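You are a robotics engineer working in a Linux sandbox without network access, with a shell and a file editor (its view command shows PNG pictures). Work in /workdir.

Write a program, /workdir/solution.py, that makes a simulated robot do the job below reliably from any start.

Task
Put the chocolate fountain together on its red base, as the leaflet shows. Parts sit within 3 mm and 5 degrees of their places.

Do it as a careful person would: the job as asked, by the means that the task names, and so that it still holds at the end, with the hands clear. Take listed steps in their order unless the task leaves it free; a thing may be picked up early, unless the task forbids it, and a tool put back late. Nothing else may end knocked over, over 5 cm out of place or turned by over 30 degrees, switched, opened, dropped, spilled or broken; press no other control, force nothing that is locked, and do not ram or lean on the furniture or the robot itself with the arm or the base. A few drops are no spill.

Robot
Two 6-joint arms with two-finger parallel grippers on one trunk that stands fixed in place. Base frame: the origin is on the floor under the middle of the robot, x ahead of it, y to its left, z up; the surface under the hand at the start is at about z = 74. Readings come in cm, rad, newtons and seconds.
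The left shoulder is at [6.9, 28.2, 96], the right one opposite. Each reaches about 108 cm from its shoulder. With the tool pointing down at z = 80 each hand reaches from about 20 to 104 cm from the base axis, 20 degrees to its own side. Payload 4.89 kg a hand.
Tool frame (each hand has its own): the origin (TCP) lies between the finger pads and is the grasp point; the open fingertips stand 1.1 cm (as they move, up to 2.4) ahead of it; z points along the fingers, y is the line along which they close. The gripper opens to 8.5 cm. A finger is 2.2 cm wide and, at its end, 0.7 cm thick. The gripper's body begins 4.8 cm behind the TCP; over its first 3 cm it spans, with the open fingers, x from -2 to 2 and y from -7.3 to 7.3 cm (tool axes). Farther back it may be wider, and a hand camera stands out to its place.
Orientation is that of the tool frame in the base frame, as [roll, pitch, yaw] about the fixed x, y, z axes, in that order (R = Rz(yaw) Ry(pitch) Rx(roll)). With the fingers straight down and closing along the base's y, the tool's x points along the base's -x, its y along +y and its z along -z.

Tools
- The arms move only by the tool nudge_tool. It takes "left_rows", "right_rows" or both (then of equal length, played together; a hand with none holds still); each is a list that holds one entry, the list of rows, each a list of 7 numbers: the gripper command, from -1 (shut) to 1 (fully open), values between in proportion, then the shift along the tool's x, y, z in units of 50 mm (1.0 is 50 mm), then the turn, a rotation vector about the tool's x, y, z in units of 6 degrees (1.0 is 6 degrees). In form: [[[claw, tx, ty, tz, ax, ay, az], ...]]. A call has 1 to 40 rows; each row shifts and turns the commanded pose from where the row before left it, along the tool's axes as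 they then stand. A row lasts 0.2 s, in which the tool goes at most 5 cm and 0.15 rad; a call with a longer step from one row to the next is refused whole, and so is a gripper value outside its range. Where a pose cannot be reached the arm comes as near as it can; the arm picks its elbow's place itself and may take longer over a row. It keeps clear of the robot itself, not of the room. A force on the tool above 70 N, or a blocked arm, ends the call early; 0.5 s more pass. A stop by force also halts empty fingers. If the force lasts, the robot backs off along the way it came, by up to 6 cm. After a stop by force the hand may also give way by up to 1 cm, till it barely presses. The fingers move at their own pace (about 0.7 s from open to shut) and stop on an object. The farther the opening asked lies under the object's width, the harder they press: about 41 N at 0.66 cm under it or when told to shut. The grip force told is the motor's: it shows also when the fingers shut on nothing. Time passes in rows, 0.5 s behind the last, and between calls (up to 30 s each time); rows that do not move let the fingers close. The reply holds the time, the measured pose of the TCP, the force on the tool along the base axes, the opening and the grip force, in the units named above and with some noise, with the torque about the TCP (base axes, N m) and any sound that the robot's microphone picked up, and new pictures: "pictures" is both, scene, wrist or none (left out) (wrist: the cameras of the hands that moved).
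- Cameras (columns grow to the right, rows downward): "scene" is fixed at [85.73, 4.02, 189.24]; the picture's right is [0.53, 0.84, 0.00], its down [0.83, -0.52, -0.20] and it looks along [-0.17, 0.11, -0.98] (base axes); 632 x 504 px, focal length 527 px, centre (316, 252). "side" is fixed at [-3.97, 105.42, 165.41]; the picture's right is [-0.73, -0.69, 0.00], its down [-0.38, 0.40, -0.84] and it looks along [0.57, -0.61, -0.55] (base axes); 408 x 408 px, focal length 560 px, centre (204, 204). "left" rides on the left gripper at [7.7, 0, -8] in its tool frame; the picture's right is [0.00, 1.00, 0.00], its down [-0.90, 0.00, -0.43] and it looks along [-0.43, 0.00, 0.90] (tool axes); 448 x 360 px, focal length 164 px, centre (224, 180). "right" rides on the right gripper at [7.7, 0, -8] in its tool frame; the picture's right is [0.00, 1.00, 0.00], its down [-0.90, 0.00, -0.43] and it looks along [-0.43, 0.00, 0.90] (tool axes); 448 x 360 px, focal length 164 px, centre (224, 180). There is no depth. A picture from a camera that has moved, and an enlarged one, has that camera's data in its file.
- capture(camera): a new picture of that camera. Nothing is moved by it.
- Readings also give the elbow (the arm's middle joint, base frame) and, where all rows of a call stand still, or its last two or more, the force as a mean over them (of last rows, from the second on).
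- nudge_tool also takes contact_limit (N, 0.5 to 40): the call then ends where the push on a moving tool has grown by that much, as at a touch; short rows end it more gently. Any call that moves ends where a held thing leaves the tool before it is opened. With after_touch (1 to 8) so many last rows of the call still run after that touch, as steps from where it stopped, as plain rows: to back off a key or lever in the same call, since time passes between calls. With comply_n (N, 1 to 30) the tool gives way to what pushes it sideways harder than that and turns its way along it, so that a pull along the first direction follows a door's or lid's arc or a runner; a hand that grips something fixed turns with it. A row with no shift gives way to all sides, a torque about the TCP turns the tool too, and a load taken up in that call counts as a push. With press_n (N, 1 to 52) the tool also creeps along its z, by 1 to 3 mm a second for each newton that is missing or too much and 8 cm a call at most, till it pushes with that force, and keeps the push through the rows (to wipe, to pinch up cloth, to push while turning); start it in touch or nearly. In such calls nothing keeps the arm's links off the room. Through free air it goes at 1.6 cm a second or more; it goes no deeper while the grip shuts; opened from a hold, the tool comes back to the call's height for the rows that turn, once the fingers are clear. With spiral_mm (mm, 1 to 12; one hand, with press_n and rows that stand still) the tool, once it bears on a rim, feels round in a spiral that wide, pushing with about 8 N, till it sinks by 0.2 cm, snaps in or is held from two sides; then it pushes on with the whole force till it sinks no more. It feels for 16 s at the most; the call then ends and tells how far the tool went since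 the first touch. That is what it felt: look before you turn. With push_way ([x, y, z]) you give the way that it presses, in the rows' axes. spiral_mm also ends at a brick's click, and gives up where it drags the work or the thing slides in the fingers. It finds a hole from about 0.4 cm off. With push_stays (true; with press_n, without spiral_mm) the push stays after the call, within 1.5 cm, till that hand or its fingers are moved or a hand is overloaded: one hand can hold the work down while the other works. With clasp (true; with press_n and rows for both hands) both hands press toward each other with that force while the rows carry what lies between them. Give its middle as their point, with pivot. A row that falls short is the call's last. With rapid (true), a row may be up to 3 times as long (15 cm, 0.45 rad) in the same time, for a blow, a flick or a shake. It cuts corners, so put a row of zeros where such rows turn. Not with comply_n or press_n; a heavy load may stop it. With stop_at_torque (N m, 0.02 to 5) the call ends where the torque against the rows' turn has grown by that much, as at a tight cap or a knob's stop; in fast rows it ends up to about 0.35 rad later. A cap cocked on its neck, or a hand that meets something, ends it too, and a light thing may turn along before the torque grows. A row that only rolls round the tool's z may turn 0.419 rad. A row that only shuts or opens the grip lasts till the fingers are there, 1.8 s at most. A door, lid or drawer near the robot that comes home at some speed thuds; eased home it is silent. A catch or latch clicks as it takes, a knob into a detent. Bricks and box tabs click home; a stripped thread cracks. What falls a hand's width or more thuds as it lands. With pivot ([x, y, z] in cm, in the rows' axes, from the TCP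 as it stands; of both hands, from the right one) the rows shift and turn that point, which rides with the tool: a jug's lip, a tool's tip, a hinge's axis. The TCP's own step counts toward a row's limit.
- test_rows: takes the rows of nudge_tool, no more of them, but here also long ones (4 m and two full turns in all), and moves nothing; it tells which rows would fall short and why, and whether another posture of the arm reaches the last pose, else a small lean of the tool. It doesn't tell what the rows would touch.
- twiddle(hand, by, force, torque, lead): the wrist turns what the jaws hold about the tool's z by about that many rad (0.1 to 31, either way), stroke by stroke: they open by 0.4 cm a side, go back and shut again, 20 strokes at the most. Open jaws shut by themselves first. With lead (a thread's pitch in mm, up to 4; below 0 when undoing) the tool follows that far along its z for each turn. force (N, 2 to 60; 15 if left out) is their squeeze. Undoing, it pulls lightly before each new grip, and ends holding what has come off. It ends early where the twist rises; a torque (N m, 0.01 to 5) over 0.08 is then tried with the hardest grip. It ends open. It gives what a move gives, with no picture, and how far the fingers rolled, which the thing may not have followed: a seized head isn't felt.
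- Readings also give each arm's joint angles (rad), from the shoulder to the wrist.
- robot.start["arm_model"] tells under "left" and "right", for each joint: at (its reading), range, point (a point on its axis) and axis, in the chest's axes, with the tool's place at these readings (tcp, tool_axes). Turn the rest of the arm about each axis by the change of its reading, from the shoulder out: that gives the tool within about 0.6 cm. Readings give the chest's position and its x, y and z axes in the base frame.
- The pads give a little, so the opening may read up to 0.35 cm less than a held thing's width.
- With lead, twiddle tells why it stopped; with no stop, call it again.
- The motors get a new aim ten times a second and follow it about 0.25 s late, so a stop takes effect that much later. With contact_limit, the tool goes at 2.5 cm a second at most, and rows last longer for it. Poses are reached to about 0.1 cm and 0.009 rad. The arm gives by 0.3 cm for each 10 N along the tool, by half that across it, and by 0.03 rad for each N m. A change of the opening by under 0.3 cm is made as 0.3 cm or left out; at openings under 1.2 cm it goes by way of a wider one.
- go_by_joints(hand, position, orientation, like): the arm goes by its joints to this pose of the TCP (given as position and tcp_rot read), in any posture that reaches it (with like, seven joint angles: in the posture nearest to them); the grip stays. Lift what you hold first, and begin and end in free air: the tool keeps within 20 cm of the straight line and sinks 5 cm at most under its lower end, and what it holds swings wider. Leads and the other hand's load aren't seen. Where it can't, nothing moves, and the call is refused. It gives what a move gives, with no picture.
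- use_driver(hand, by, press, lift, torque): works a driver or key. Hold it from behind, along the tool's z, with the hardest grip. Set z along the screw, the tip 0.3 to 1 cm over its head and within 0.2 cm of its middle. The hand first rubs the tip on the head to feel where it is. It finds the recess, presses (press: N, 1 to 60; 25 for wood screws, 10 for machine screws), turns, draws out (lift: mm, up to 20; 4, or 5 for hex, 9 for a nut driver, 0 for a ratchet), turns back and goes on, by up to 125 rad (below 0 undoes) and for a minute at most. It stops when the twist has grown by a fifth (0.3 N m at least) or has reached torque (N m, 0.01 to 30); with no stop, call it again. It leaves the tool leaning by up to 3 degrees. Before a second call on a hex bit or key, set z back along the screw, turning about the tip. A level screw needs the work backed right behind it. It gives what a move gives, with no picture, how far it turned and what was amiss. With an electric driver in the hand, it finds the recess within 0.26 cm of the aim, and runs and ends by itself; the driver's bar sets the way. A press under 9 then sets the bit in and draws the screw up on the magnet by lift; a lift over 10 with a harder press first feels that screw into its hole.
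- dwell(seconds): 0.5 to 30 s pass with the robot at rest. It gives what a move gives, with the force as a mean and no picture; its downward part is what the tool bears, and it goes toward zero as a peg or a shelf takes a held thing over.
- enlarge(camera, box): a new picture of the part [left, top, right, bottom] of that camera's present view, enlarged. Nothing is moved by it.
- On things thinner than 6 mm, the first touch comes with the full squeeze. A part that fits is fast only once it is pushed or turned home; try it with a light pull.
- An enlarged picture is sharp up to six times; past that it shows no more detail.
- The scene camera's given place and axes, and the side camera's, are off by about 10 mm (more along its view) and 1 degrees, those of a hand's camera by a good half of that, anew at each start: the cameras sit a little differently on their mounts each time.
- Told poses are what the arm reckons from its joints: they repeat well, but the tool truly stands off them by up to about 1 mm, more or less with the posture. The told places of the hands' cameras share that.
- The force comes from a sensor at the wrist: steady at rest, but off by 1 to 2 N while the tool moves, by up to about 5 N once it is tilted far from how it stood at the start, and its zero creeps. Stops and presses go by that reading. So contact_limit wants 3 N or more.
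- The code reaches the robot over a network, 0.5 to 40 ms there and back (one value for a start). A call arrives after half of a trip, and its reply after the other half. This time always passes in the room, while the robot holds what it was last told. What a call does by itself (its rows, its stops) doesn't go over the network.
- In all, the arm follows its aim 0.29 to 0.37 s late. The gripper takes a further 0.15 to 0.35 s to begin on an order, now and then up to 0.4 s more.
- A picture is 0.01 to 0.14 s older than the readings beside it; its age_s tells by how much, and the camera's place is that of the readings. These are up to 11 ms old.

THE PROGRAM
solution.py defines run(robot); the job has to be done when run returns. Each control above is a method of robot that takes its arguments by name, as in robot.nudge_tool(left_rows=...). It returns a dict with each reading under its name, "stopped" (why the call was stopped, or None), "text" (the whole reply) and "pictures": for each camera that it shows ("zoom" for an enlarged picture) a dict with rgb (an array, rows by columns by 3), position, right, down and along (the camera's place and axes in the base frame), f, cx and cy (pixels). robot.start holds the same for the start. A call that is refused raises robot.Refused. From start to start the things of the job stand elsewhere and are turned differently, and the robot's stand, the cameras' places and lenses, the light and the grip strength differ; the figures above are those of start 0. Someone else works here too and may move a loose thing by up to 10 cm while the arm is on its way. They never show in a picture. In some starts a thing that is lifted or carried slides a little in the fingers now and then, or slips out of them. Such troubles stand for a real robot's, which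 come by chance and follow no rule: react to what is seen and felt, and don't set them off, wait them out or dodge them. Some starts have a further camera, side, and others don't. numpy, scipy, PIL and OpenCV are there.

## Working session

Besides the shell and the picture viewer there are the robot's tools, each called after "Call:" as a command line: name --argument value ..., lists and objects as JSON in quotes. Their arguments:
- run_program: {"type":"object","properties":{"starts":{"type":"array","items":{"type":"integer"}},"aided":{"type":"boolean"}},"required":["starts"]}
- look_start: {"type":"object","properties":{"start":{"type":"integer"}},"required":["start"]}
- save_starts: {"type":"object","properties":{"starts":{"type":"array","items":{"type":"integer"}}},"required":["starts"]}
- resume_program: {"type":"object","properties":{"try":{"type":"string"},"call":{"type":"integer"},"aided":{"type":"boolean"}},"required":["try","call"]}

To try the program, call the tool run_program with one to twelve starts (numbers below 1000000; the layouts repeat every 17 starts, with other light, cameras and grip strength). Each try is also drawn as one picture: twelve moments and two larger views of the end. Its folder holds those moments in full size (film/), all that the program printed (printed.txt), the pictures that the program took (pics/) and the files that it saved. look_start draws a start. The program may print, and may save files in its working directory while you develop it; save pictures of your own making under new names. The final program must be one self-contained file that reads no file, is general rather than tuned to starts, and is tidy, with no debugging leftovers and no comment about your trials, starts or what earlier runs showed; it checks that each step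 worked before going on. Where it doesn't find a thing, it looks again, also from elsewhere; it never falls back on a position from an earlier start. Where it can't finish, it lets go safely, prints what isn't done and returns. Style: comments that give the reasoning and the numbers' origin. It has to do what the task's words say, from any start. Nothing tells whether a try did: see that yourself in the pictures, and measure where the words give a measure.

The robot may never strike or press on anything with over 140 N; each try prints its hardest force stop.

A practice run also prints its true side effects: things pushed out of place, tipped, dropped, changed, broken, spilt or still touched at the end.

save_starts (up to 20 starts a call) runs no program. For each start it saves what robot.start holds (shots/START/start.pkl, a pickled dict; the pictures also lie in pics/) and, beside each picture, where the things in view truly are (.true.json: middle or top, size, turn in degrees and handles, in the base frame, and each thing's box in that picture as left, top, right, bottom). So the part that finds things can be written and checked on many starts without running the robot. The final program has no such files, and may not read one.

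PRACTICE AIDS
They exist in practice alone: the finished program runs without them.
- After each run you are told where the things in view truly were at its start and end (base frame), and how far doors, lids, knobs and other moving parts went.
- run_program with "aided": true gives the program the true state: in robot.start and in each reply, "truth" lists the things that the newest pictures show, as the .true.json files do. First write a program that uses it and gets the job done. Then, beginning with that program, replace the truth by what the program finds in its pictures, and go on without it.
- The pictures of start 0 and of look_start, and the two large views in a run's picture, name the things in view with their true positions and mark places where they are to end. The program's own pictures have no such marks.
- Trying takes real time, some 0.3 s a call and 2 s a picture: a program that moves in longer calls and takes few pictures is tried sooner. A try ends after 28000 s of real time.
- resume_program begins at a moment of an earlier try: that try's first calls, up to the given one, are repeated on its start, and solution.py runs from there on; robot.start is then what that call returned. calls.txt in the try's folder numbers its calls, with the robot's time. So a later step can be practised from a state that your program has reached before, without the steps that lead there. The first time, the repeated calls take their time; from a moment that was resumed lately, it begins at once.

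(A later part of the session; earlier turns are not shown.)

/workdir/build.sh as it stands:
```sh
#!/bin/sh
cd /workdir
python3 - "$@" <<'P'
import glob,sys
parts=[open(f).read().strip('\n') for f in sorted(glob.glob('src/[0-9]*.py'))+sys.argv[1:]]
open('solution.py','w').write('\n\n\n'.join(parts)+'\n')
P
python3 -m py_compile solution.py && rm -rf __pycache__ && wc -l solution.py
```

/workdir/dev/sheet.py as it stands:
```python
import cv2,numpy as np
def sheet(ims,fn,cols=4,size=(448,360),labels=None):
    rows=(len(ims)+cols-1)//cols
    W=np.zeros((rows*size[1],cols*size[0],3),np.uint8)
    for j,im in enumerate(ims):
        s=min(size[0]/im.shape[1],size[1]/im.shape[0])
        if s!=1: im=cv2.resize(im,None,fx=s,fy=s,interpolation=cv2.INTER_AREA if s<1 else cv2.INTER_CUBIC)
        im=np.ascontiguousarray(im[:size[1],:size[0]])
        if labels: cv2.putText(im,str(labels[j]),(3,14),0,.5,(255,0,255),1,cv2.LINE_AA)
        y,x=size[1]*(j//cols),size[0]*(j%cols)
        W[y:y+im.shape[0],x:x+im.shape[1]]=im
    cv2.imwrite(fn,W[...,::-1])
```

```bash
cd /workdir && cat src/70_job.py dev/lab.py
```

```text
# ---------------------------------------------------------------------------------------------
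# The job
# ---------------------------------------------------------------------------------------------

TOUCH = 4.0     # N: the force reading is off by up to 2 N while the tool moves
TRIES = 10      # for each part


class Job(Surveyor):
    setbacks = 0        # since a part was last taken up or seated

    def begin(self):
        if self.board is None:
            # The hands start well above all the parts, and their way to the rest leads upward.
            for hand in self.hands:
                hand.by_joints([hand.q, hand.joints(hand.rest)[0]])
        self.calibrate()
        self.things["base"].seated = True
        self.survey()

    def see_at_rest(self, hand, thing, spreads):
        thing.pose = self.settled(thing, self.see(hand, thing, spreads), hand.camera)

    def fetch(self, hand, thing, grip):
        """Take a thing up, unless a close look shows that it is on its seat."""
        rise = self.clearing(thing)
        tool = self.stance(hand, thing, grip, thing.pose, rise)[1]
        self.go(hand, backed_off(tool), lambda: self.check_neighbours(hand, tool, thing))
        hand.gape = gape(grip)
        hand.set_opening(hand.gape)
        self.see_at_rest(hand, thing, (NEAR, FAR))
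        if self.sits(thing):
            return
        stance = self.stance(hand, thing, grip, thing.pose, rise, tool)
        if stance is None:
            raise Mishap(f"the {thing.name} does not lie as planned")
        tool, planned = stance[1], thing.pose
        self.go(hand, backed_off(tool))
        hand.straight(backed_off(tool, 3.5))
        # A last look from near, which also shows if it has been moved meanwhile.
        self.see_at_rest(hand, thing, (CLOSE,))
        tool = thing.pose @ planned.inverse() @ tool
        hand.straight(backed_off(tool, 2.7))
        if hand.straight(tool, 0.5, contact_limit=2 * TOUCH):
            hand.straight(backed_off(tool, 3.5))
            raise Mishap(f"the fingers met something on the way to the {thing.name}")
        hand.set_opening(0.0)
        if abs(hand.opening - grip.width) > min(0.6, grip.width - 0.05):
            hand.let_go()
            raise Mishap(f"the fingers did not close on the {thing.name}")
        hand.take(thing)
        self.setbacks = 0
        if hand.straight(hand.aim.shifted(rise * UP), 1.0):
            raise Mishap(f"the {thing.name} did not come up")

    def see_load(self, hand):
        """Measure how the load sits in the fingers."""
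        load = hand.load
        try:
            load.pose = self.see(hand, load, (CLOSE, (0.5, 0.5, 0.2)))
        except Mishap:
            # It may have slid between the pads, or swung about the line that joins them.
            moves = np.mgrid[-2:2.1:0.5, -2:2.1:0.04, -2:2.1:0.5].reshape(3, -1).T
            poses = hand.pose @ Pose(moves * [1, 0, 1], turn(moves * [0, 1, 0])) @ hand.held
            scores = match(hand.camera.picture(self.covers()), load.shape,
                           (poses @ Pose(load.shape.middle)).p, poses.z, 2)
            load.pose = poses[scores.argmax()]
            load.pose = self.see(hand, load, (NEAR, FAR))
        hand.held = hand.pose.inverse() @ load.pose

    def see_guide(self, hand, spread):
        """Measure where the load has to go on; that part's height and plumb axis are known."""
        seat = SEATS[hand.load.name]
        guide, entry = self.things[seat.guide], (seat.height + seat.tight + seat.mouth) * UP
        pose, support = self.measure(hand.camera, guide, guide.pose, (spread, 0.1, 0.003))
        shift = pose.out(entry) - guide.pose.out(entry)
        # Past the load little of it shows, so an unexpected shift needs better support.
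        seen = support > SURE + 0.15 * (np.linalg.norm(shift[:2]) > 1.7 * spread)
        if seen:
            self.shift_stack(shift)
        return seen

    def lookout(self, hand, hover):
        """The pose at or beside hover from which the load hides least of its guide."""
        load, guide = hand.load, self.things[SEATS[hand.load.name].guide]
        asides = np.vstack([far * heading(np.arange(8) * np.pi / 4) for far in (4, 8, 12)] + [0 * UP])
        fingers, balls, obstacles = hand_balls(hand.opening), self.filling(hand), self.strangers(hand, load)

        def share(aside):
            tool = hover.shifted(aside)
            q, slack = hand.joints(tool)
            if aside.any() and (slack < 0 or self.gaps(hand, q, balls, obstacles) < 1.0):
                return -1.0
            view = hand.camera.view(tool, [(Balls(fingers[:, :3], fingers[:, 3]), tool)])
            return view.share(guide.shape, guide.pose, self.others(load, guide) + [(load.shape, tool @ hand.held)])

        shares = np.array([share(aside) for aside in asides])
        merits = shares / max(shares.max(), 0.01) - 0.04 * np.linalg.norm(asides, axis=1)
        return hover.shifted(asides[merits.argmax()])

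    def to_seat(self, load):
        """The way from the mouth of the load's bore to where that will be on the seat."""
        mouth = SEATS[load.name].mouth * UP
        return self.seat_of(load).out(mouth) - load.pose.out(mouth)

    def steer(self, hand, height, aside=0.0, step=2.0, **options):
        """Take the load to this height over its seat.

        The arm stays a steady millimetre or so off its aim, so the step is reckoned from the readings.
        """
        return hand.straight(hand.aim.shifted(self.to_seat(hand.load) + aside + height * UP), step, **options)

    def line_up(self, hand, height):
        """Look at the load and its guide, and bring it plumb over that, at this height over its seat."""
        load = hand.load
        for _ in range(4):
            self.see_load(hand)
            self.see_guide(hand, 0.15)
            way, lean = self.to_seat(load), angle(load.pose.z, UP)
            if lean > 0.3:
                break
            if lean > 0.012 or np.linalg.norm(way[:2]) > 0.2 or height + way[2] > -0.5:
                # The arm ends most exactly after a straight stretch, so all else comes before that.
                plumb = hand.aim.turned(swing(load.pose.z, UP), load.pose.out(SEATS[load.name].mouth * UP))
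                if hand.straight(plumb.shifted(way + (height + 0.8) * UP), 1.5):
                    break
            if lean < 0.04 and np.linalg.norm(way[:2]) < 0.4 and not self.steer(hand, height):
                return
        raise Mishap(f"the {load.name} does not come in line with its seat")

    def slide_on(self, hand):
        """Lower the load through the narrow part of its way.  If it bears on the rim, try beside."""
        load, tight = hand.load, SEATS[hand.load.name].tight
        rings = [far * heading(np.arange(count) * 2 * np.pi / count) for far, count in ((0.1, 6), (0.2, 10))]
        for aside in np.vstack([0 * UP, *rings]):
            if aside.any():
                self.steer(hand, tight + 1.2, aside)
                self.steer(hand, tight + 0.5, aside)
            free = hand.force
            # The arm gives, so going 3.5 mm too far presses with no more than some 15 N.
            if self.steer(hand, tight - 0.35, aside, 0.5):
                break
            if (hand.force - free)[2] < TOUCH:
                down = hand.aim.shifted(self.to_seat(load)[2] * UP)
                if not (hand.straight(down.shifted(0.4 * UP), 0.45, contact_limit=2 * TOUCH)
                        or hand.straight(down.shifted(-0.8 * UP), 0.2, contact_limit=TOUCH)):
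                    raise Mishap(f"the {load.name} meets no seat")
                if self.to_seat(load)[2] > -0.4:
                    return
            # An early touch may also mean that the load has slid in the fingers.
            self.see_load(hand)
            if self.to_seat(load)[2] > -0.3:
                return
        raise Mishap(f"the {load.name} does not go down on its seat")

    def seat(self, hand, tool):
        """Put the load on its seat, which takes the tool to about this pose, and see that it sits."""
        thing, seat = hand.load, SEATS[hand.load.name]
        self.go(hand, self.lookout(hand, tool.shifted((seat.free + 2.8) * UP)))
        if not (self.see_guide(hand, 0.3) or self.see_guide(hand, 1.0)):
            self.find_stack([hand.camera, self.scene])
            raise Mishap(f"the {seat.guide} was not where it had been")
        self.line_up(hand, seat.free + 2.0)
        if self.steer(hand, seat.tight + 1.3, 0.0, 0.5, contact_limit=TOUCH):
            raise Mishap(f"the {thing.name} caught on something")
        self.line_up(hand, seat.tight + 0.5)
        self.slide_on(hand)
        hand.let_go()
        thing.pose = self.see(hand, thing, (CLOSE, NEAR))
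        if not self.sits(thing):
            raise Mishap(f"the {thing.name} does not sit right")

    def sits(self, thing):
        """Count the thing as seated if it is seen at its seat.

        The guides leave it 1 mm of play; if it has caught on one, it stands over 1 cm too high.
        """
        off = thing.middle - self.seat_of(thing).out(thing.shape.middle)
        if np.linalg.norm(off[:2]) < 0.35 and abs(off[2]) < 0.5 and angle(thing.pose.z, UP) < np.radians(4):
            thing.pose, thing.seated, self.setbacks = self.seat_of(thing).shifted(off * [1, 1, 0]), True, 0
        return thing.seated

    def put_down(self, hand, grip, pose):
        thing = hand.load
        tool = self.stance(hand, thing, grip, pose, LIFT)[1]
        self.go(hand, tool.shifted(LIFT * UP), lambda: self.check_neighbours(hand, tool, thing))
        self.see_load(hand)
        tool = posed(thing.shape, pose.out(thing.shape.middle), pose.z, thing.pose) @ hand.held.inverse()
        hand.straight(tool.shifted(1.5 * UP))
        hand.straight(tool.shifted(-0.8 * UP), 0.25, contact_limit=TOUCH)
        hand.let_go()
        if min(abs(angle(pose.z, UP) - rest) for rest in thing.rests) < 0.01:
            self.see_at_rest(hand, thing, (NEAR, FAR))
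        else:
            self.survey()       # it has tipped over

    def set_down_by_touch(self, hand):
        above = hand.load.pose.out(hand.load.shape.hull())[:, 2].min() - TABLE
        hand.straight(hand.aim.shifted(-(above + 3.0) * UP), 0.45, contact_limit=TOUCH)
        hand.let_go()

    def work_on(self, thing):
        """Take a part as far toward its seat as one grip allows."""
        if thing.name == "base":
            return self.begin()
        if not any(hand.load for hand in self.hands):
            if not thing.pose or self.setbacks > 1:
                self.look_for(thing)
            hand, grip, _ = self.plan(thing)
            self.fetch(hand, thing, grip)
        for hand in self.hands:
            if hand.load:
                self.see_load(hand)
                grip = Grip(hand.held.inverse(), hand.opening, 0.0)
                stance = self.stance(hand, thing, grip, self.seat_of(thing), SEATS[thing.name].free + 2.0)
                if stance and self.setbacks < 3:
                    self.seat(hand, stance[1])
                else:
                    self.put_down(*self.plan(thing, (hand, grip)))

    def recover(self):
        """After a mishap: lift a load clear of the stack, or else look round afresh."""
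        self.setbacks += 1
        for hand in self.hands:
            if hand.load and self.setbacks < 5:
                hand.straight(hand.aim.shifted(self.clearing(hand.load) * UP), 0.5, contact_limit=3 * TOUCH)
                return
            if hand.load:
                self.set_down_by_touch(hand)
        if self.stack():
            self.survey()

    def to_do(self):
        return [self.things[name] for name in ("base", *SEATS) if not self.things[name].seated]

    def assemble(self):
        """Work on the first part that is not in place, till none is left or it has had its tries."""
        tries, troubled = Counter(), False
        while self.to_do() and tries[self.to_do()[0]] < TRIES:
            tries[self.to_do()[0]] += 1
            try:
                if troubled:
                    self.recover()
                troubled = False
                self.work_on(self.to_do()[0])
                if not self.to_do():
                    self.survey()       # the last look, with the hands clear
            except Mishap as mishap:
                print(f"Setback: {mishap}.")
                troubled = True

    def withdraw(self):
        """Set down by touch what is still held, and get the hands clear."""
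        for hand in self.hands:
            if hand.load:
                self.set_down_by_touch(hand)
        self.park()


def run(robot):
    job = Job(robot)
    job.assemble()
    try:
        job.withdraw()
    except Mishap as mishap:
        print(f"The hands may not be clear: {mishap}.")
    missing = ", ".join(thing.name for thing in job.to_do() if thing.name in SEATS)
    print(f"Not in place: {missing}." if missing else "The fountain is put together.")
# ---- drop lab: lets parts fall on purpose, to exercise the recovery
_rng = np.random.default_rng()
_MODES = {"basin": {"none": 2, "transit": 1, "stack": 1}, "auger": {"transit": 1, "stack": 2},
          "column": {"none": 3, "transit": 1, "stack": 2}, "large tier": {"stack": 1, "flip": 1},
          "medium tier": {"stack": 1, "flip": 1}, "small tier": {"stack": 1, "flip": 1}, "crown": {"stack": 1, "flip": 1}}
_dropped = set()
_seat = Job.seat


def _lab_seat(self, hand, tool):
    thing = hand.load
    if thing.name in _dropped:
        return _seat(self, hand, tool)
    _dropped.add(thing.name)
    w = _MODES[thing.name]
    mode = _rng.choice(list(w), p=np.array(list(w.values())) / sum(w.values()))
    if mode == "none":
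        return _seat(self, hand, tool)
    hover = tool.shifted((SEATS[thing.name].free + 2.8) * UP)
    if mode == "transit":
        way = self.route(hand, hover)
        q = np.vstack([np.linspace(a, b, 20) for a, b in zip(way, way[1:])])
        p = hand.frames(q)[0].p
        s = np.r_[0, np.cumsum(np.linalg.norm(np.diff(p, axis=0), axis=1))]
        k = np.searchsorted(s, _rng.uniform(.1, .8) * s[-1])
        hand.by_joints(way[:k // 20 + 1] + [q[k]])
    elif mode == "stack":
        way = unit((hand.pose.p - hover.p) * [1, 1, 0])
        self.go(hand, hover.shifted(_rng.uniform(1.5, 9) * turn(_rng.normal() * .5 * UP) @ way))
    else:
        grip = Grip(hand.held.inverse(), hand.opening, 0.0)
        for _ in range(200):
            lean = _rng.uniform(2.2, 2.7)
            pose = posed(thing.shape, thing.middle * [1, 1, 0] + (86 + _rng.uniform(0, 4)) * UP, np.sin(lean) * heading(_rng.uniform(0, 7)) + np.cos(lean) * UP)
            st = self.stance(hand, thing, grip, pose, 1.0)
            if st:
                self.go(hand, st[1])
                break
    _log("LAB drop", thing.name, mode, thing.middle, "lean", round(angle(thing.pose.z, UP), 2), "stack", self.things["base"].pose.p[:2])
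    thing.pose, thing.fell = None, True
    hand.let_go()
    raise Mishap(f"lab {thing.name} {mode}")


Job.seat = _lab_seat
_scatter = scatter
_sc_file = open("scatter.pkl", "wb")


def scatter(picture, shape, spots):
    t = _time.process_time()
    r = _scatter(picture, shape, spots)
    job = _state["job"]
    names = {id(t.shape): t.name for t in job.things.values()}
    name = names[id(shape)]
    tr = _state["truth"].get(name)
    _log("  scatter", name, len(spots), f"cpu {_time.process_time() - t:.1f}", [(round(float(s), 2), p.out(shape.middle).round(1).tolist(), round(angle(p.z, UP), 1)) for s, p in r[:2]], "TRUE", tr and (tr["centre"], tr["tilt"]))
    _pickle.dump(dict(name=name, cam=picture.camera.name, told=(picture.told.p, picture.told.R), mount=(picture.camera.mount.p, picture.camera.mount.R),
                      f=picture.f, centre=picture.centre, png=cv2.imencode(".png", picture.rgb)[1], spots=spots,
                      others=[(names.get(id(s)), p.p, p.R) for s, p in job.others()], covers=[(p.out(b.centres), b.radii) for b, p in picture.covers], truth=tr), _sc_file)
    _sc_file.flush()
    return r


_assemble = Job.assemble


def _lab_assemble(self):
    global TRIES
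    TRIES = 6
    while True:
        _assemble(self)
        if not self.to_do() or self.to_do()[0].name in ("base", "basin", "column"):
            return
        thing = self.to_do()[0]
        _log("LAB gave up", thing.name)
        print("GAVE UP", thing.name)
        self.withdraw()
        keep = thing.pose
        if keep is not None:
            self.things["old " + thing.name] = Thing("old", copy.copy(thing.shape))
            self.things["old " + thing.name].pose = keep
        thing.seated, thing.fell, self.setbacks = True, False, 0
        thing.pose = self.seat_of(thing)
        self.find_stack = lambda cameras: False


Job.assemble = _lab_assemble
_print = print


def print(*a, **k):
    if "file" in k or not str(a[0]).startswith("Setback"):
        _print(*a, **k)
    else:
        _log(*a)
```

```bash
cd /workdir && ./build.sh && cat dev/debug.py
```

```text
1848 solution.py
import time as _time, pickle as _pickle, traceback as _tb
np.set_printoptions(precision=2, suppress=True, linewidth=200)
_log_file = open("log.txt", "w")
_state = {"t": 0.0, "n": 0, "truth": {}, "calls": 0, "job": None}
_NAMES = {'fountain base': 'base', 'fountain basin': 'basin', 'spiral auger': 'auger', 'fountain column': 'column', 'large fountain tier': 'large tier', 'medium fountain tier': 'medium tier', 'small fountain tier': 'small tier', 'fountain crown': 'crown'}


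def _log(*a):
    print(f"[{_state['t']:6.1f} c{_state['calls']}]", *a, file=_log_file, flush=True)


class _Spy:
    def __init__(self, robot):
        self._r = robot
        self.start, self.Refused = robot.start, robot.Refused

    def __getattr__(self, name):
        f = getattr(self._r, name)

        def call(**kw):
            r = f(**kw)
            _state["calls"] += 1
            _state["t"] = r.get("t", _state["t"])
            _state["last"] = r
            if r.get("truth"):
                tr = r["truth"]
                tr = tr["things"] if isinstance(tr, dict) else tr
                _state["truth"] = {_NAMES.get(t["name"]): t for t in tr}
            if r.get("stopped"):
                _log("   STOPPED", r["stopped"])
            for line in r.get("text", "").splitlines():
                if "sound" in line.lower() or "heard" in line.lower():
                    _log("   SOUND", line[:200])
            return r
        return call


def _draw(pic, shape, pose, others):
    im = pic.rgb.copy()
    u, n = pic.trace(*pic.edges(shape, pose, others, 7.0))
    if len(u):
        w, wo = pic.nearest_edges(u, n, 2)
        for p, ok in zip(u, (wo > .3) & (np.abs(w) < 1.25)):
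            cv2.circle(im, tuple((p * 16).astype(int).tolist()), 14, (0, 255, 0) if ok else (255, 0, 255), -1, cv2.LINE_AA, 4)
    return im, len(u)


_pin_down = pin_down


def pin_down(picture, shape, expected, spread, others=()):
    pose, support = _pin_down(picture, shape, expected, spread, others)
    _state["n"] += 1
    name = next((t.name for t in _state["job"].things.values() if t.shape is shape), "other")
    im, count = _draw(picture, shape, pose, others)
    cv2.imwrite(f"m{_state['n']:03d}.jpg", im[..., ::-1])
    mid = pose.out(shape.middle)
    tr = _state["truth"].get(name)
    extra = f" ERR {mid - tr['centre']} tilt {tr['tilt']}" if tr else ""
    _log(f"  m{_state['n']:03d} {picture.camera.name} {name} s={support:.2f} n={count} sp={spread[0]} mid={mid} d={mid - expected.out(shape.middle)} ax={100 * pose.z}{extra}")
    names = {id(t.shape): t.name for t in _state["job"].things.values()}
    _pickle.dump(dict(name=name, cam=picture.camera.name, call=_state["calls"], told=(picture.told.p, picture.told.R), mount=(picture.camera.mount.p, picture.camera.mount.R),
                      f=picture.f, centre=picture.centre, png=cv2.imencode(".png", picture.rgb)[1], expected=(expected.p, expected.R), pose=(pose.p, pose.R), spread=spread, support=support,
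                      others=[(names.get(id(s)), p.p, p.R) for s, p in others], covers=[(p.out(b.centres), b.radii) for b, p in picture.covers], truth=tr), _meas_file)
    _meas_file.flush()
    return pose, support


_meas_file = open("meas.pkl", "wb")
_follow = Hand.follow


def _follow_logged(self, poses, **options):
    want = poses[-1]
    r = _follow(self, poses, **options)
    _log(f"   {self.name} {len(poses)} rows {options or ''} at {self.pose.p} off {10 * (self.pose.p - want.p)}mm rot {1000 * turn_vector(self.pose.R @ want.R.T)} F {self.force} open {self.opening:.2f} {(r or '')[:25]}", f"miss {10 * _state['job'].to_seat(self.load)}" if self.load else "")
    return r


Hand.follow = _follow_logged


def _trace(cls, name):
    f = getattr(cls, name)

    def traced(self, *a, **k):
        _state["job"] = self
        _log(name.upper(), *[getattr(x, "name", x if isinstance(x, (int, float)) else "") for x in a])
        t = _time.process_time()
        try:
            r = f(self, *a, **k)
        except Mishap as e:
            _log("MISHAP in", name, e)
            raise
        if name == "plan":
            _log("  plan:", r[0].name, round(np.degrees(np.arctan2(r[1].tool.z[0], -r[1].tool.z[2]))), r[1].width, r[2] and (r[2].p, r[2].z), f"cpu {_time.process_time() - t:.1f}")
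        return r
    setattr(cls, name, traced)


for _n in ("begin", "survey", "calibrate", "plan", "fetch", "seat", "line_up", "slide_on", "find_stack", "look_for", "put_down", "recover", "check_neighbours", "park"):
    if hasattr(Job, _n):
        _trace(Job, _n)
_adjust = adjust


def adjust(sightings, base):
    r = _adjust(sightings, base)
    _log("misfits", r)
    for c in {s.camera for s in sightings}:
        _log("mount", c.name, c.mount.p, 1000 * turn_vector(c.mount.R))
    for t in {s.thing for s in sightings}:
        _log("mark", t.name, t.middle, 100 * t.pose.z)
    return r


_run = run


def run(robot):
    try:
        _run(_Spy(robot))
    except Exception:
        _log(_tb.format_exc())
        print(_tb.format_exc()[-600:])
    _log("END")
```

```bash
cd /workdir && ls runs/011_start61 | head -20; grep -n "LAB" -A25 runs/011_start61/log.txt | cut -c1-220 | tail -70
```

```text
calls.txt
film
film.png
log.txt
m001.jpg
m002.jpg
m003.jpg
m004.jpg
m005.jpg
m006.jpg
m007.jpg
m008.jpg
m009.jpg
m010.jpg
m011.jpg
m012.jpg
m013.jpg
m014.jpg
m015.jpg
m016.jpg
126:[ 174.6 c113] LAB drop auger stack [67.68  8.38 96.6 ] lean 0.0 stack [68.58  9.8 ]
127-[ 176.0 c114]    right 1 rows  at [ 67.75   8.36 104.99] off [-0.03 -0.14 -0.01]mm rot [-3.22 -0.69  5.17] F [ 0.3 -0.1  0.1] open 3.43  
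128-[ 177.6 c115]    SOUND heard: thud
129-[ 177.6 c115]    right 5 rows  at [ 67.63   8.36 107.  ] off [-1.11 -0.14  0.09]mm rot [-3.22 -0.69  5.17] F [ 0.2 -0.4  0. ] open 3.43  
130-[ 179.5 c116]    right 6 rows  at [ 67.63   8.4  114.04] off [-0.69  0.27  0.49]mm rot [-3.22 -0.69  5.17] F [ 0.2 -0.6 -0.3] open 3.43  
131-[ 179.5 c116] Setback: lab auger stack.
132-[ 179.5 c116] RECOVER
133-[ 179.5 c116] SURVEY
134-[ 179.5 c116] PARK
135-[ 186.4 c117]    right 28 rows  at [ 30.22 -62.17 111.91] off [ 2.2 -1.7 -0.9]mm rot [ 0.58 -1.79  2.41] F [ 0.2 -0.5  0.2] open 3.43  
136-[ 186.4 c118] FIND_STACK 
137-[ 186.4 c120]   m058 scene basin s=0.86 n=811 sp=0.5 mid=[68.67  9.8  83.61] d=[ 0.12 -0.14  0.06] ax=[  0.3    0.17 100.  ] ERR [ 0.07 -0.    0.01] tilt 0
138-[ 186.4 c121]   m059 scene basin s=0.88 n=835 sp=0.25 mid=[68.67  9.8  83.6 ] d=[0.   0.01 0.05] ax=[  0.38   0.15 100.  ] ERR [ 0.07 -0.    0.  ] tilt 0
139-[ 186.4 c122]   m060 scene large tier s=0.99 n=324 sp=0.25 mid=[72.37 28.36 77.11] d=[ 0.01 -0.   -0.  ] ax=[  0.25   0.22 100.  ] ERR [-0.03  0.06 -0.09] tilt 0
140-[ 186.4 c123]   m061 scene medium tier s=0.98 n=260 sp=0.25 mid=[60.45 43.53 76.97] d=[-0.01  0.05 -0.08] ax=[  0.17   0.34 100.  ] ERR [-0.05  0.03 -0.03] tilt 0
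141-[ 186.4 c124]   m062 scene small tier s=0.97 n=204 sp=0.25 mid=[48.67 28.5  76.41] d=[-0.01  0.01 -0.04] ax=[-14.93   0.12  98.88] ERR [-0.03  0.    0.01] tilt 9
142-[ 186.4 c125]   m063 scene column s=0.93 n=377 sp=0.25 mid=[ 80.37 -21.76  83.93] d=[-0.    0.02  0.13] ax=[  0.21   0.23 100.  ] ERR [0.07 0.04 0.13] tilt 0
143-[ 186.4 c126]   m064 scene crown s=0.91 n=263 sp=0.25 mid=[74.46 44.98 76.76] d=[-0.   -0.    0.01] ax=[  0.17   0.08 100.  ] ERR [-0.04 -0.02  0.06] tilt 0
144-[ 186.4 c127]   m065 scene auger s=0.16 n=145 sp=0.6 mid=[69.19  9.57 90.59] d=[ 0.53 -0.22 -2.01] ax=[-3.06 -5.74 99.79] ERR [11.29  2.67 14.49] tilt 90
145-[ 186.4 c131]   m066 scene auger s=0.80 n=115 sp=0.5 mid=[57.89  6.95 75.83] d=[ 0.02  0.02 -0.14] ax=[ 28.81 -95.75  -1.54] ERR [-0.01  0.05 -0.27] tilt 90
146-[ 186.4 c132]   m067 scene auger s=0.20 n=136 sp=0.5 mid=[78.49  7.05 82.1 ] d=[ 0.05 -0.06 -0.09] ax=[ 5.13 -4.57 99.76] ERR [20.59  0.15  6.  ] tilt 90
147-[ 186.4 c133]   m068 scene auger s=0.23 n=108 sp=0.5 mid=[58.06 10.51 82.75] d=[ 0.08  0.1  -0.04] ax=[12.38  1.02 99.22] ERR [0.16 3.61 6.65] tilt 90
148-[ 186.4 c134]   m069 scene auger s=0.20 n=108 sp=0.5 mid=[76.98  4.75 82.96] d=[0.4  0.47 0.34] ax=[10.96 -8.02 99.07] ERR [19.08 -2.15  6.86] tilt 90
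149-[ 186.4 c135]   m070 scene auger s=0.20 n=149 sp=0.5 mid=[60.85  0.59 83.16] d=[-0.   -0.    0.09] ax=[13.96  8.85 98.62] ERR [ 2.95 -6.31  7.06] tilt 90
150-[ 186.4 c136]   m071 scene auger s=0.22 n=132 sp=0.5 mid=[ 82.45 -24.58  82.64] d=[0.14 0.01 0.03] ax=[-2.18 10.14 99.46] ERR [ 24.55 -31.48   6.54] tilt 90
151-[ 186.4 c136] PLAN auger
```

```bash
cd /workdir && sed -n 151,200p runs/011_start61/log.txt | cut -c1-200 | grep -v "^\[.*m0" | head -50; for s in 51 52 55 57 58 60 61 64; do echo == $s; grep "LAB drop" runs/011_start$s/log.txt | cut -c1-150; done
```

```text
[ 186.4 c136] PLAN auger
[ 186.4 c136] MISHAP in plan no hand can take the auger to its seat
[ 186.4 c136] Setback: no hand can take the auger to its seat.
[ 186.4 c136] RECOVER
[ 186.4 c136] SURVEY
[ 186.4 c136] PARK
[ 186.4 c137] FIND_STACK 
[ 186.4 c146] LOOK_FOR auger
[ 186.4 c146] Traceback (most recent call last):
  File "solution.py", line 1962, in run
    _run(_Spy(robot))
    ~~~~^^^^^^^^^^^^^
  File "solution.py", line 1832, in run
    job.assemble()
    ~~~~~~~~~~~~^^
  File "solution.py", line 2040, in _lab_assemble
    _assemble(self)
    ~~~~~~~~~^^^^^^
  File "solution.py", line 1815, in assemble
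    self.work_on(self.to_do()[0])
    ~~~~~~~~~~~~^^^^^^^^^^^^^^^^^
  File "solution.py", line 1778, in work_on
    self.look_for(thing)
    ~~~~~~~~~~~~~^^^^^^^
  File "solution.py", line 1931, in traced
    r = f(self, *a, **k)
  File "solution.py", line 1480, in look_for
    self.go(hand, self.viewpoints(hand, target, 3)[self.looks % 3])
                  ~~~~~~~~~~~~~~~^^^^^^^^^^^^^^^^^
  File "solution.py", line 1505, in viewpoints
    chosen = [np.abs(q - hand.q).sum(1).argmin()]
              ~~~~~~~~~~~~~~~~~~~~~~~~~~~~~~~~^^
ValueError: attempt to get argmin of an empty sequence

[ 186.4 c146] END
== 51
[ 177.2 c115] LAB drop auger stack [72.43  4.56 96.58] lean 0.0 stack [71.49  9.93]
== 52
[ 128.5 c93] LAB drop basin stack [62.99  9.29 90.48] lean 0.0 stack [64.79 12.64]
== 55
[ 412.2 c235] LAB drop large tier flip [76.62 28.53 89.45] lean 2.24 stack [73.    9.52]
== 57
[ 124.6 c89] LAB drop basin stack [65.86 -6.69 90.39] lean 0.0 stack [68.42  0.52]
== 58
[ 121.1 c86] LAB drop basin stack [76.32  1.18 90.49] lean 0.0 stack [77.88  3.94]
== 60
[ 124.9 c86] LAB drop basin stack [74.8  12.87 90.62] lean 0.0 stack [74.57 14.65]
== 61
[ 174.6 c113] LAB drop auger stack [67.68  8.38 96.6 ] lean 0.0 stack [68.58  9.8 ]
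== 64
[ 127.2 c88] LAB drop basin transit [75.7  -4.86 90.44] lean 0.0 stack [72.32  4.13]
```

View /workdir/runs/011_start61/film.png

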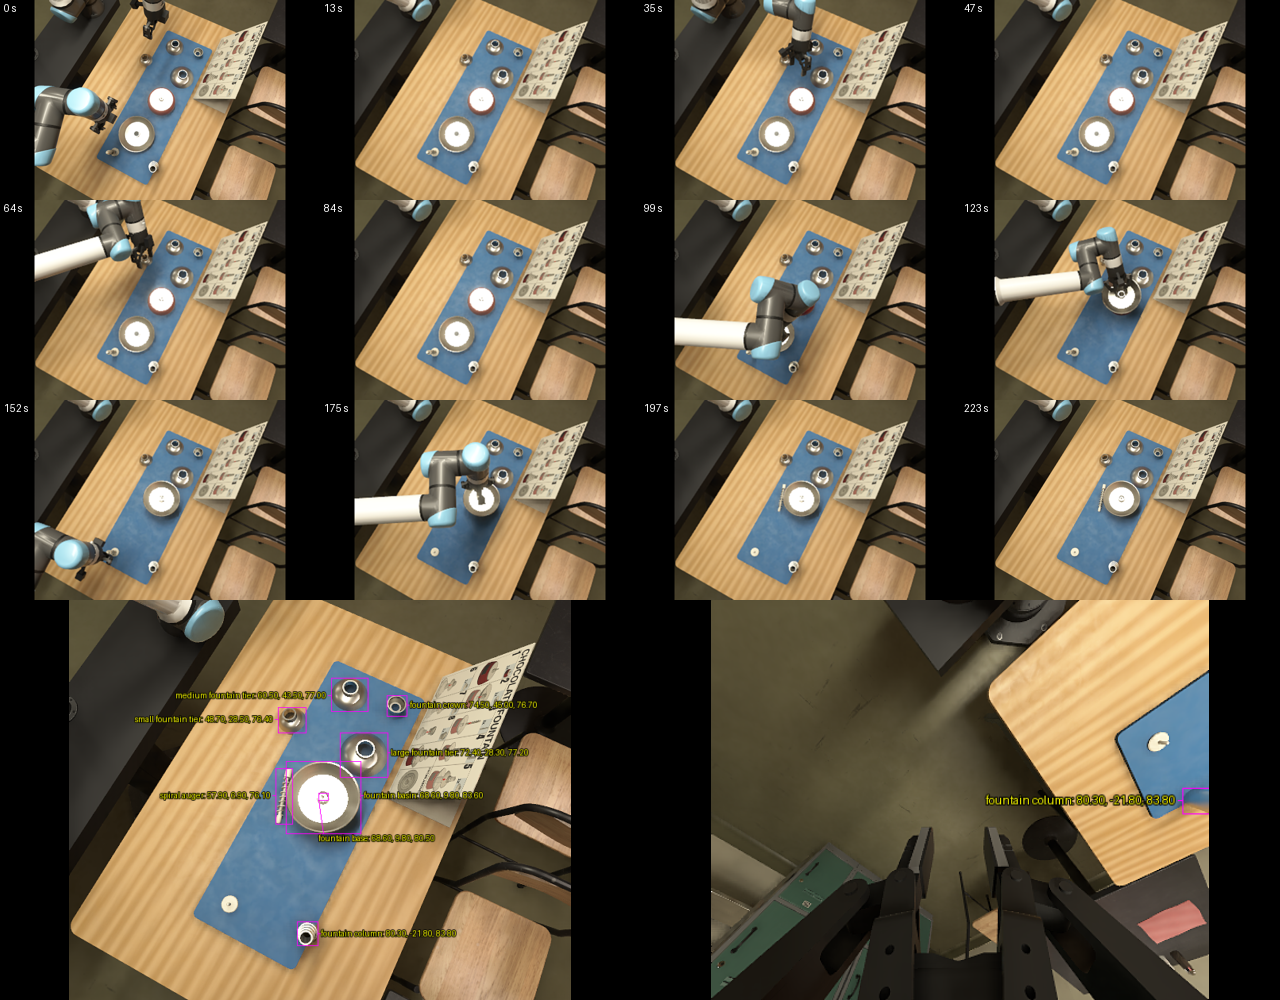

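```bash
cd /workdir && grep -n "LAB drop" -A45 runs/011_start55/log.txt | cut -c1-190 | grep -v "rows" | tail -42; cat dev/ms.py dev/lib.py dev/slips.py
```

```text
279:[ 412.2 c235] LAB drop large tier flip [76.62 28.53 89.45] lean 2.24 stack [73.    9.52]
283-[ 417.2 c238] Setback: lab large tier flip.
284-[ 417.2 c238] RECOVER
285-[ 417.2 c238] SURVEY
286-[ 417.2 c238] PARK
288-[ 423.6 c240] FIND_STACK 
289-[ 423.6 c242]   m108 scene basin s=0.93 n=699 sp=0.5 mid=[72.98  9.54 83.64] d=[-0.   -0.02  0.04] ax=[  0.14  -0.14 100.  ] ERR [-0.02 -0.06  0.04] tilt 0
290-[ 423.6 c243]   m109 scene column s=0.90 n=355 sp=0.25 mid=[73.    9.53 91.28] d=[-0.03 -0.06  0.02] ax=[  0.    -0.11 100.  ] ERR [-0.   -0.07  0.08] tilt 0
291-[ 423.6 c244]   m110 scene large tier s=0.39 n=261 sp=0.6 mid=[72.33  8.96 87.69] d=[-0.7  -0.63 -1.57] ax=[ 5.79 11.5  99.17] ERR [ -7.97 -23.94  10.49] tilt 180
292-[ 423.6 c245]   m111 scene medium tier s=0.95 n=231 sp=0.25 mid=[66.47 51.13 77.03] d=[-0.02 -0.02  0.05] ax=[-0.07 17.74 98.41] ERR [-0.13 -0.07  0.03] tilt 10
293-[ 423.6 c246]   m112 scene small tier s=0.96 n=228 sp=0.25 mid=[54.83 22.65 76.64] d=[-0.02 -0.02  0.07] ax=[-18.31  -0.13  98.31] ERR [-0.07 -0.15  0.04] tilt 11
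294-[ 423.6 c247]   m113 scene crown s=0.85 n=240 sp=0.25 mid=[82.01 43.28 76.78] d=[-0.01 -0.01  0.03] ax=[  0.07  -0.05 100.  ] ERR [-0.09 -0.02  0.08] tilt 0
295-[ 423.6 c249]   m114 scene large tier s=0.81 n=353 sp=0.5 mid=[80.17 32.83 77.29] d=[-0.05 -0.02  0.14] ax=[  -0.78   -0.18 -100.  ] ERR [-0.13 -0.07  0.09] tilt 180
296-[ 423.6 c250]   m115 scene large tier s=0.63 n=327 sp=0.5 mid=[81.58 34.02 78.2 ] d=[ 0.03  0.03 -0.1 ] ax=[ 68.26  57.17 -45.51] ERR [1.28 1.12 1.  ] tilt 180
297-[ 423.6 c251]   m116 scene large tier s=0.70 n=354 sp=0.5 mid=[80.07 32.75 77.49] d=[ 0.84  0.13 -0.82] ax=[  -0.35   -0.52 -100.  ] ERR [-0.23 -0.15  0.29] tilt 180
298-[ 423.6 c252]   m117 scene large tier s=0.45 n=305 sp=0.5 mid=[81.25 33.92 79.08] d=[-0.3  -0.06  0.56] ax=[-2.5  -2.87 99.93] ERR [0.95 1.02 1.88] tilt 180
299-[ 423.6 c253]   m118 scene large tier s=0.38 n=223 sp=0.5 mid=[82.39 34.94 76.22] d=[-0.87  0.51 -0.16] ax=[ 0.41 -8.82 99.61] ERR [ 2.09  2.04 -0.98] tilt 180
300-[ 423.6 c254]   m119 scene large tier s=0.30 n=377 sp=0.5 mid=[79.64 30.95 78.47] d=[-0.28  0.59  0.35] ax=[ 13.71 -30.13 -94.36] ERR [-0.66 -1.95  1.27] tilt 180
301-[ 423.6 c254] PLAN large tier
302-[ 423.6 c254]   plan: left -151 0.6 (array([44.27, 40.09, 78.88]), array([-0.  , -0.72,  0.7 ])) cpu 12.7
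303-[ 423.6 c254] FETCH left large tier 
305-[ 450.9 c255] CHECK_NEIGHBOURS left  large tier
306-[ 450.9 c256]   m120 scene small tier s=0.96 n=228 sp=0.6 mid=[54.81 22.63 76.71] d=[-0.04 -0.04  0.14] ax=[-18.15  -0.38  98.34] ERR [-0.09 -0.17  0.11] tilt 11
309-[ 455.3 c259]   m121 left large tier s=0.71 n=367 sp=0.6 mid=[80.26 32.8  77.16] d=[ 0.07 -0.05 -0.09] ax=[  -0.21   -0.11 -100.  ] ERR [-0.04 -0.1  -0.04] tilt 180
311-[ 457.7 c261]   m122 left large tier s=0.82 n=386 sp=0.25 mid=[80.27 32.81 77.16] d=[ 0.15  0.01 -0.09] ax=[  -0.22   -0.15 -100.  ] ERR [-0.03 -0.09 -0.04] tilt 180
316-[ 465.4 c266]   m123 left large tier s=0.33 n=137 sp=0.25 mid=[79.91 32.72 82.67] d=[-0.07  0.03  0.76] ax=[ -6.9   -0.54 -99.76] ERR [0.41 0.42 2.17] tilt 167
317-[ 465.4 c267]   m124 left large tier s=0.28 n=320 sp=0.5 mid=[79.72 32.82 81.65] d=[-0.26  0.13 -0.25] ax=[ 33.1   -7.29 -94.08] ERR [0.22 0.52 1.15] tilt 167
318-[ 465.4 c269]   m125 left large tier s=0.28 n=105 sp=0.6 mid=[78.59 32.87 84.02] d=[0.7  0.29 0.02] ax=[-24.03  -1.03 -97.06] ERR [-0.91  0.57  3.62] tilt 167
319-[ 465.4 c270]   m126 left large tier s=0.34 n=118 sp=1.5 mid=[78.65 32.11 84.05] d=[ 0.77 -0.47  0.05] ax=[-23.94  -2.11 -97.07] ERR [-0.85 -0.09  3.65] tilt 167
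320-[ 465.4 c270] Setback: the left hand does not see the large tier.
321-[ 465.4 c270] RECOVER
323-[ 471.1 c272]   m127 left large tier s=0.34 n=317 sp=0.25 mid=[80.07 32.72 87.03] d=[0.04 0.03 0.04] ax=[  1.87  -6.08 -99.8 ] ERR [0.57 0.52 1.53] tilt 167
324-[ 471.1 c273]   m128 left large tier s=0.52 n=295 sp=0.5 mid=[79.78 32.74 86.11] d=[-0.25  0.05 -0.88] ax=[-11.79  -0.17 -99.3 ] ERR [0.28 0.54 0.61] tilt 167
import sys;sys.path.insert(0,'/workdir/dev')
from sheet import *
import glob
ims=[];lab=[]
for a in sys.argv[1:]:
    if '_' in a and ':' not in a and '/' not in a: run=a;continue
    f=f'/workdir/runs/{run}/'+(a if '/' in a else f'm{int(a):03d}.jpg')
    ims.append(cv2.imread(glob.glob(f)[0])[...,::-1]);lab.append(run[-4:]+' '+a)
sheet(ims,'/workdir/pics/a.png',min(3,len(ims)),labels=lab)
import glob,os,sys
here=_here=os.path.dirname(os.path.abspath(__file__))
for _f in sorted(glob.glob(_here+'/../src/[0-9]*.py')): exec(compile(open(_f).read(),_f,'exec'))
import pickle,time,json
from sheet import sheet
def draw(pic,items,im=None,spacing=5.,k=1):
    im=pic.rgb.copy() if im is None else im
    if k!=1 and im.shape[0]==pic.rgb.shape[0]: im=cv2.resize(im,None,fx=k,fy=k,interpolation=cv2.INTER_CUBIC)
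    for sh,po in items:
        u,n=pic.trace(*pic.edges(sh,po,items,spacing))
        if not len(u): continue
        w,wo=pic.nearest_edges(u,n,2)
        for p,ok in zip(u,(wo>.3)&(np.abs(w)<1.25)): cv2.circle(im,tuple((((p+.5)*k-.5)*16).astype(int)),14,(0,255,0) if ok else (255,0,255),-1,cv2.LINE_AA,4)
    return im
NAMES={'fountain base':'base','fountain basin':'basin','spiral auger':'auger','fountain column':'column','large fountain tier':'large tier','medium fountain tier':'medium tier','small fountain tier':'small tier','fountain crown':'crown','fountain leaflet':'leaflet','blue fountain board':'board'}
def truth(i):
    th={}
    for f in glob.glob(f'{_here}/../shots/{i}/pics/*.true.json'):
        for t in json.load(open(f))['things']: th[NAMES[t['name']]]=t
    return th
import sys,re,glob
def short(l): return re.sub(r'\s+',' ',re.sub(r'rot \[[^]]*\]|off \[[^]]*\]mm|F \[[^]]*\]|stopped in.*?(?=miss|$)|n=\d+|sp=\S+| d=\[[^]]*\]','',l)).replace('[ ','[')[:150]
for f in sorted(glob.glob(f'/workdir/runs/{sys.argv[1]}_start*/log.txt')):
    L=open(f).read().splitlines();last='';cur=''
    for i,l in enumerate(L):
        m=re.search(r'\] (FETCH|SEAT|LINE_UP|SLIDE_ON|PUT_DOWN|RECOVER)(.*)',l)
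        if m:
            last=m.group(1);t0=l[:8]
            if last=='FETCH': cur=m.group(2).split(None,1)[1].strip()
        if 'held thing left' in l and 'STOPPED' in l:
            row=re.search(r'row \d+',l).group(0)
            prev=[x for x in L[:i] if ' rows ' in x][-1]
            nxt=[x for x in L[i:] if ' rows ' in x][0]
            print(f.split('/')[-2],cur,last,'from',t0,l[:8],row,'|',re.search(r'at \[[^]]*\]',prev).group(0),'->',re.search(r'at \[[^]]*\]',nxt).group(0))
            after=[x for x in L[i:] if re.search(rf'(left|right) {cur} s=',x)][:1] or [x for x in L[i:] if re.search(rf'scene {cur} s=',x)][1:2]
            for x in after: print('     ',short(x))
```

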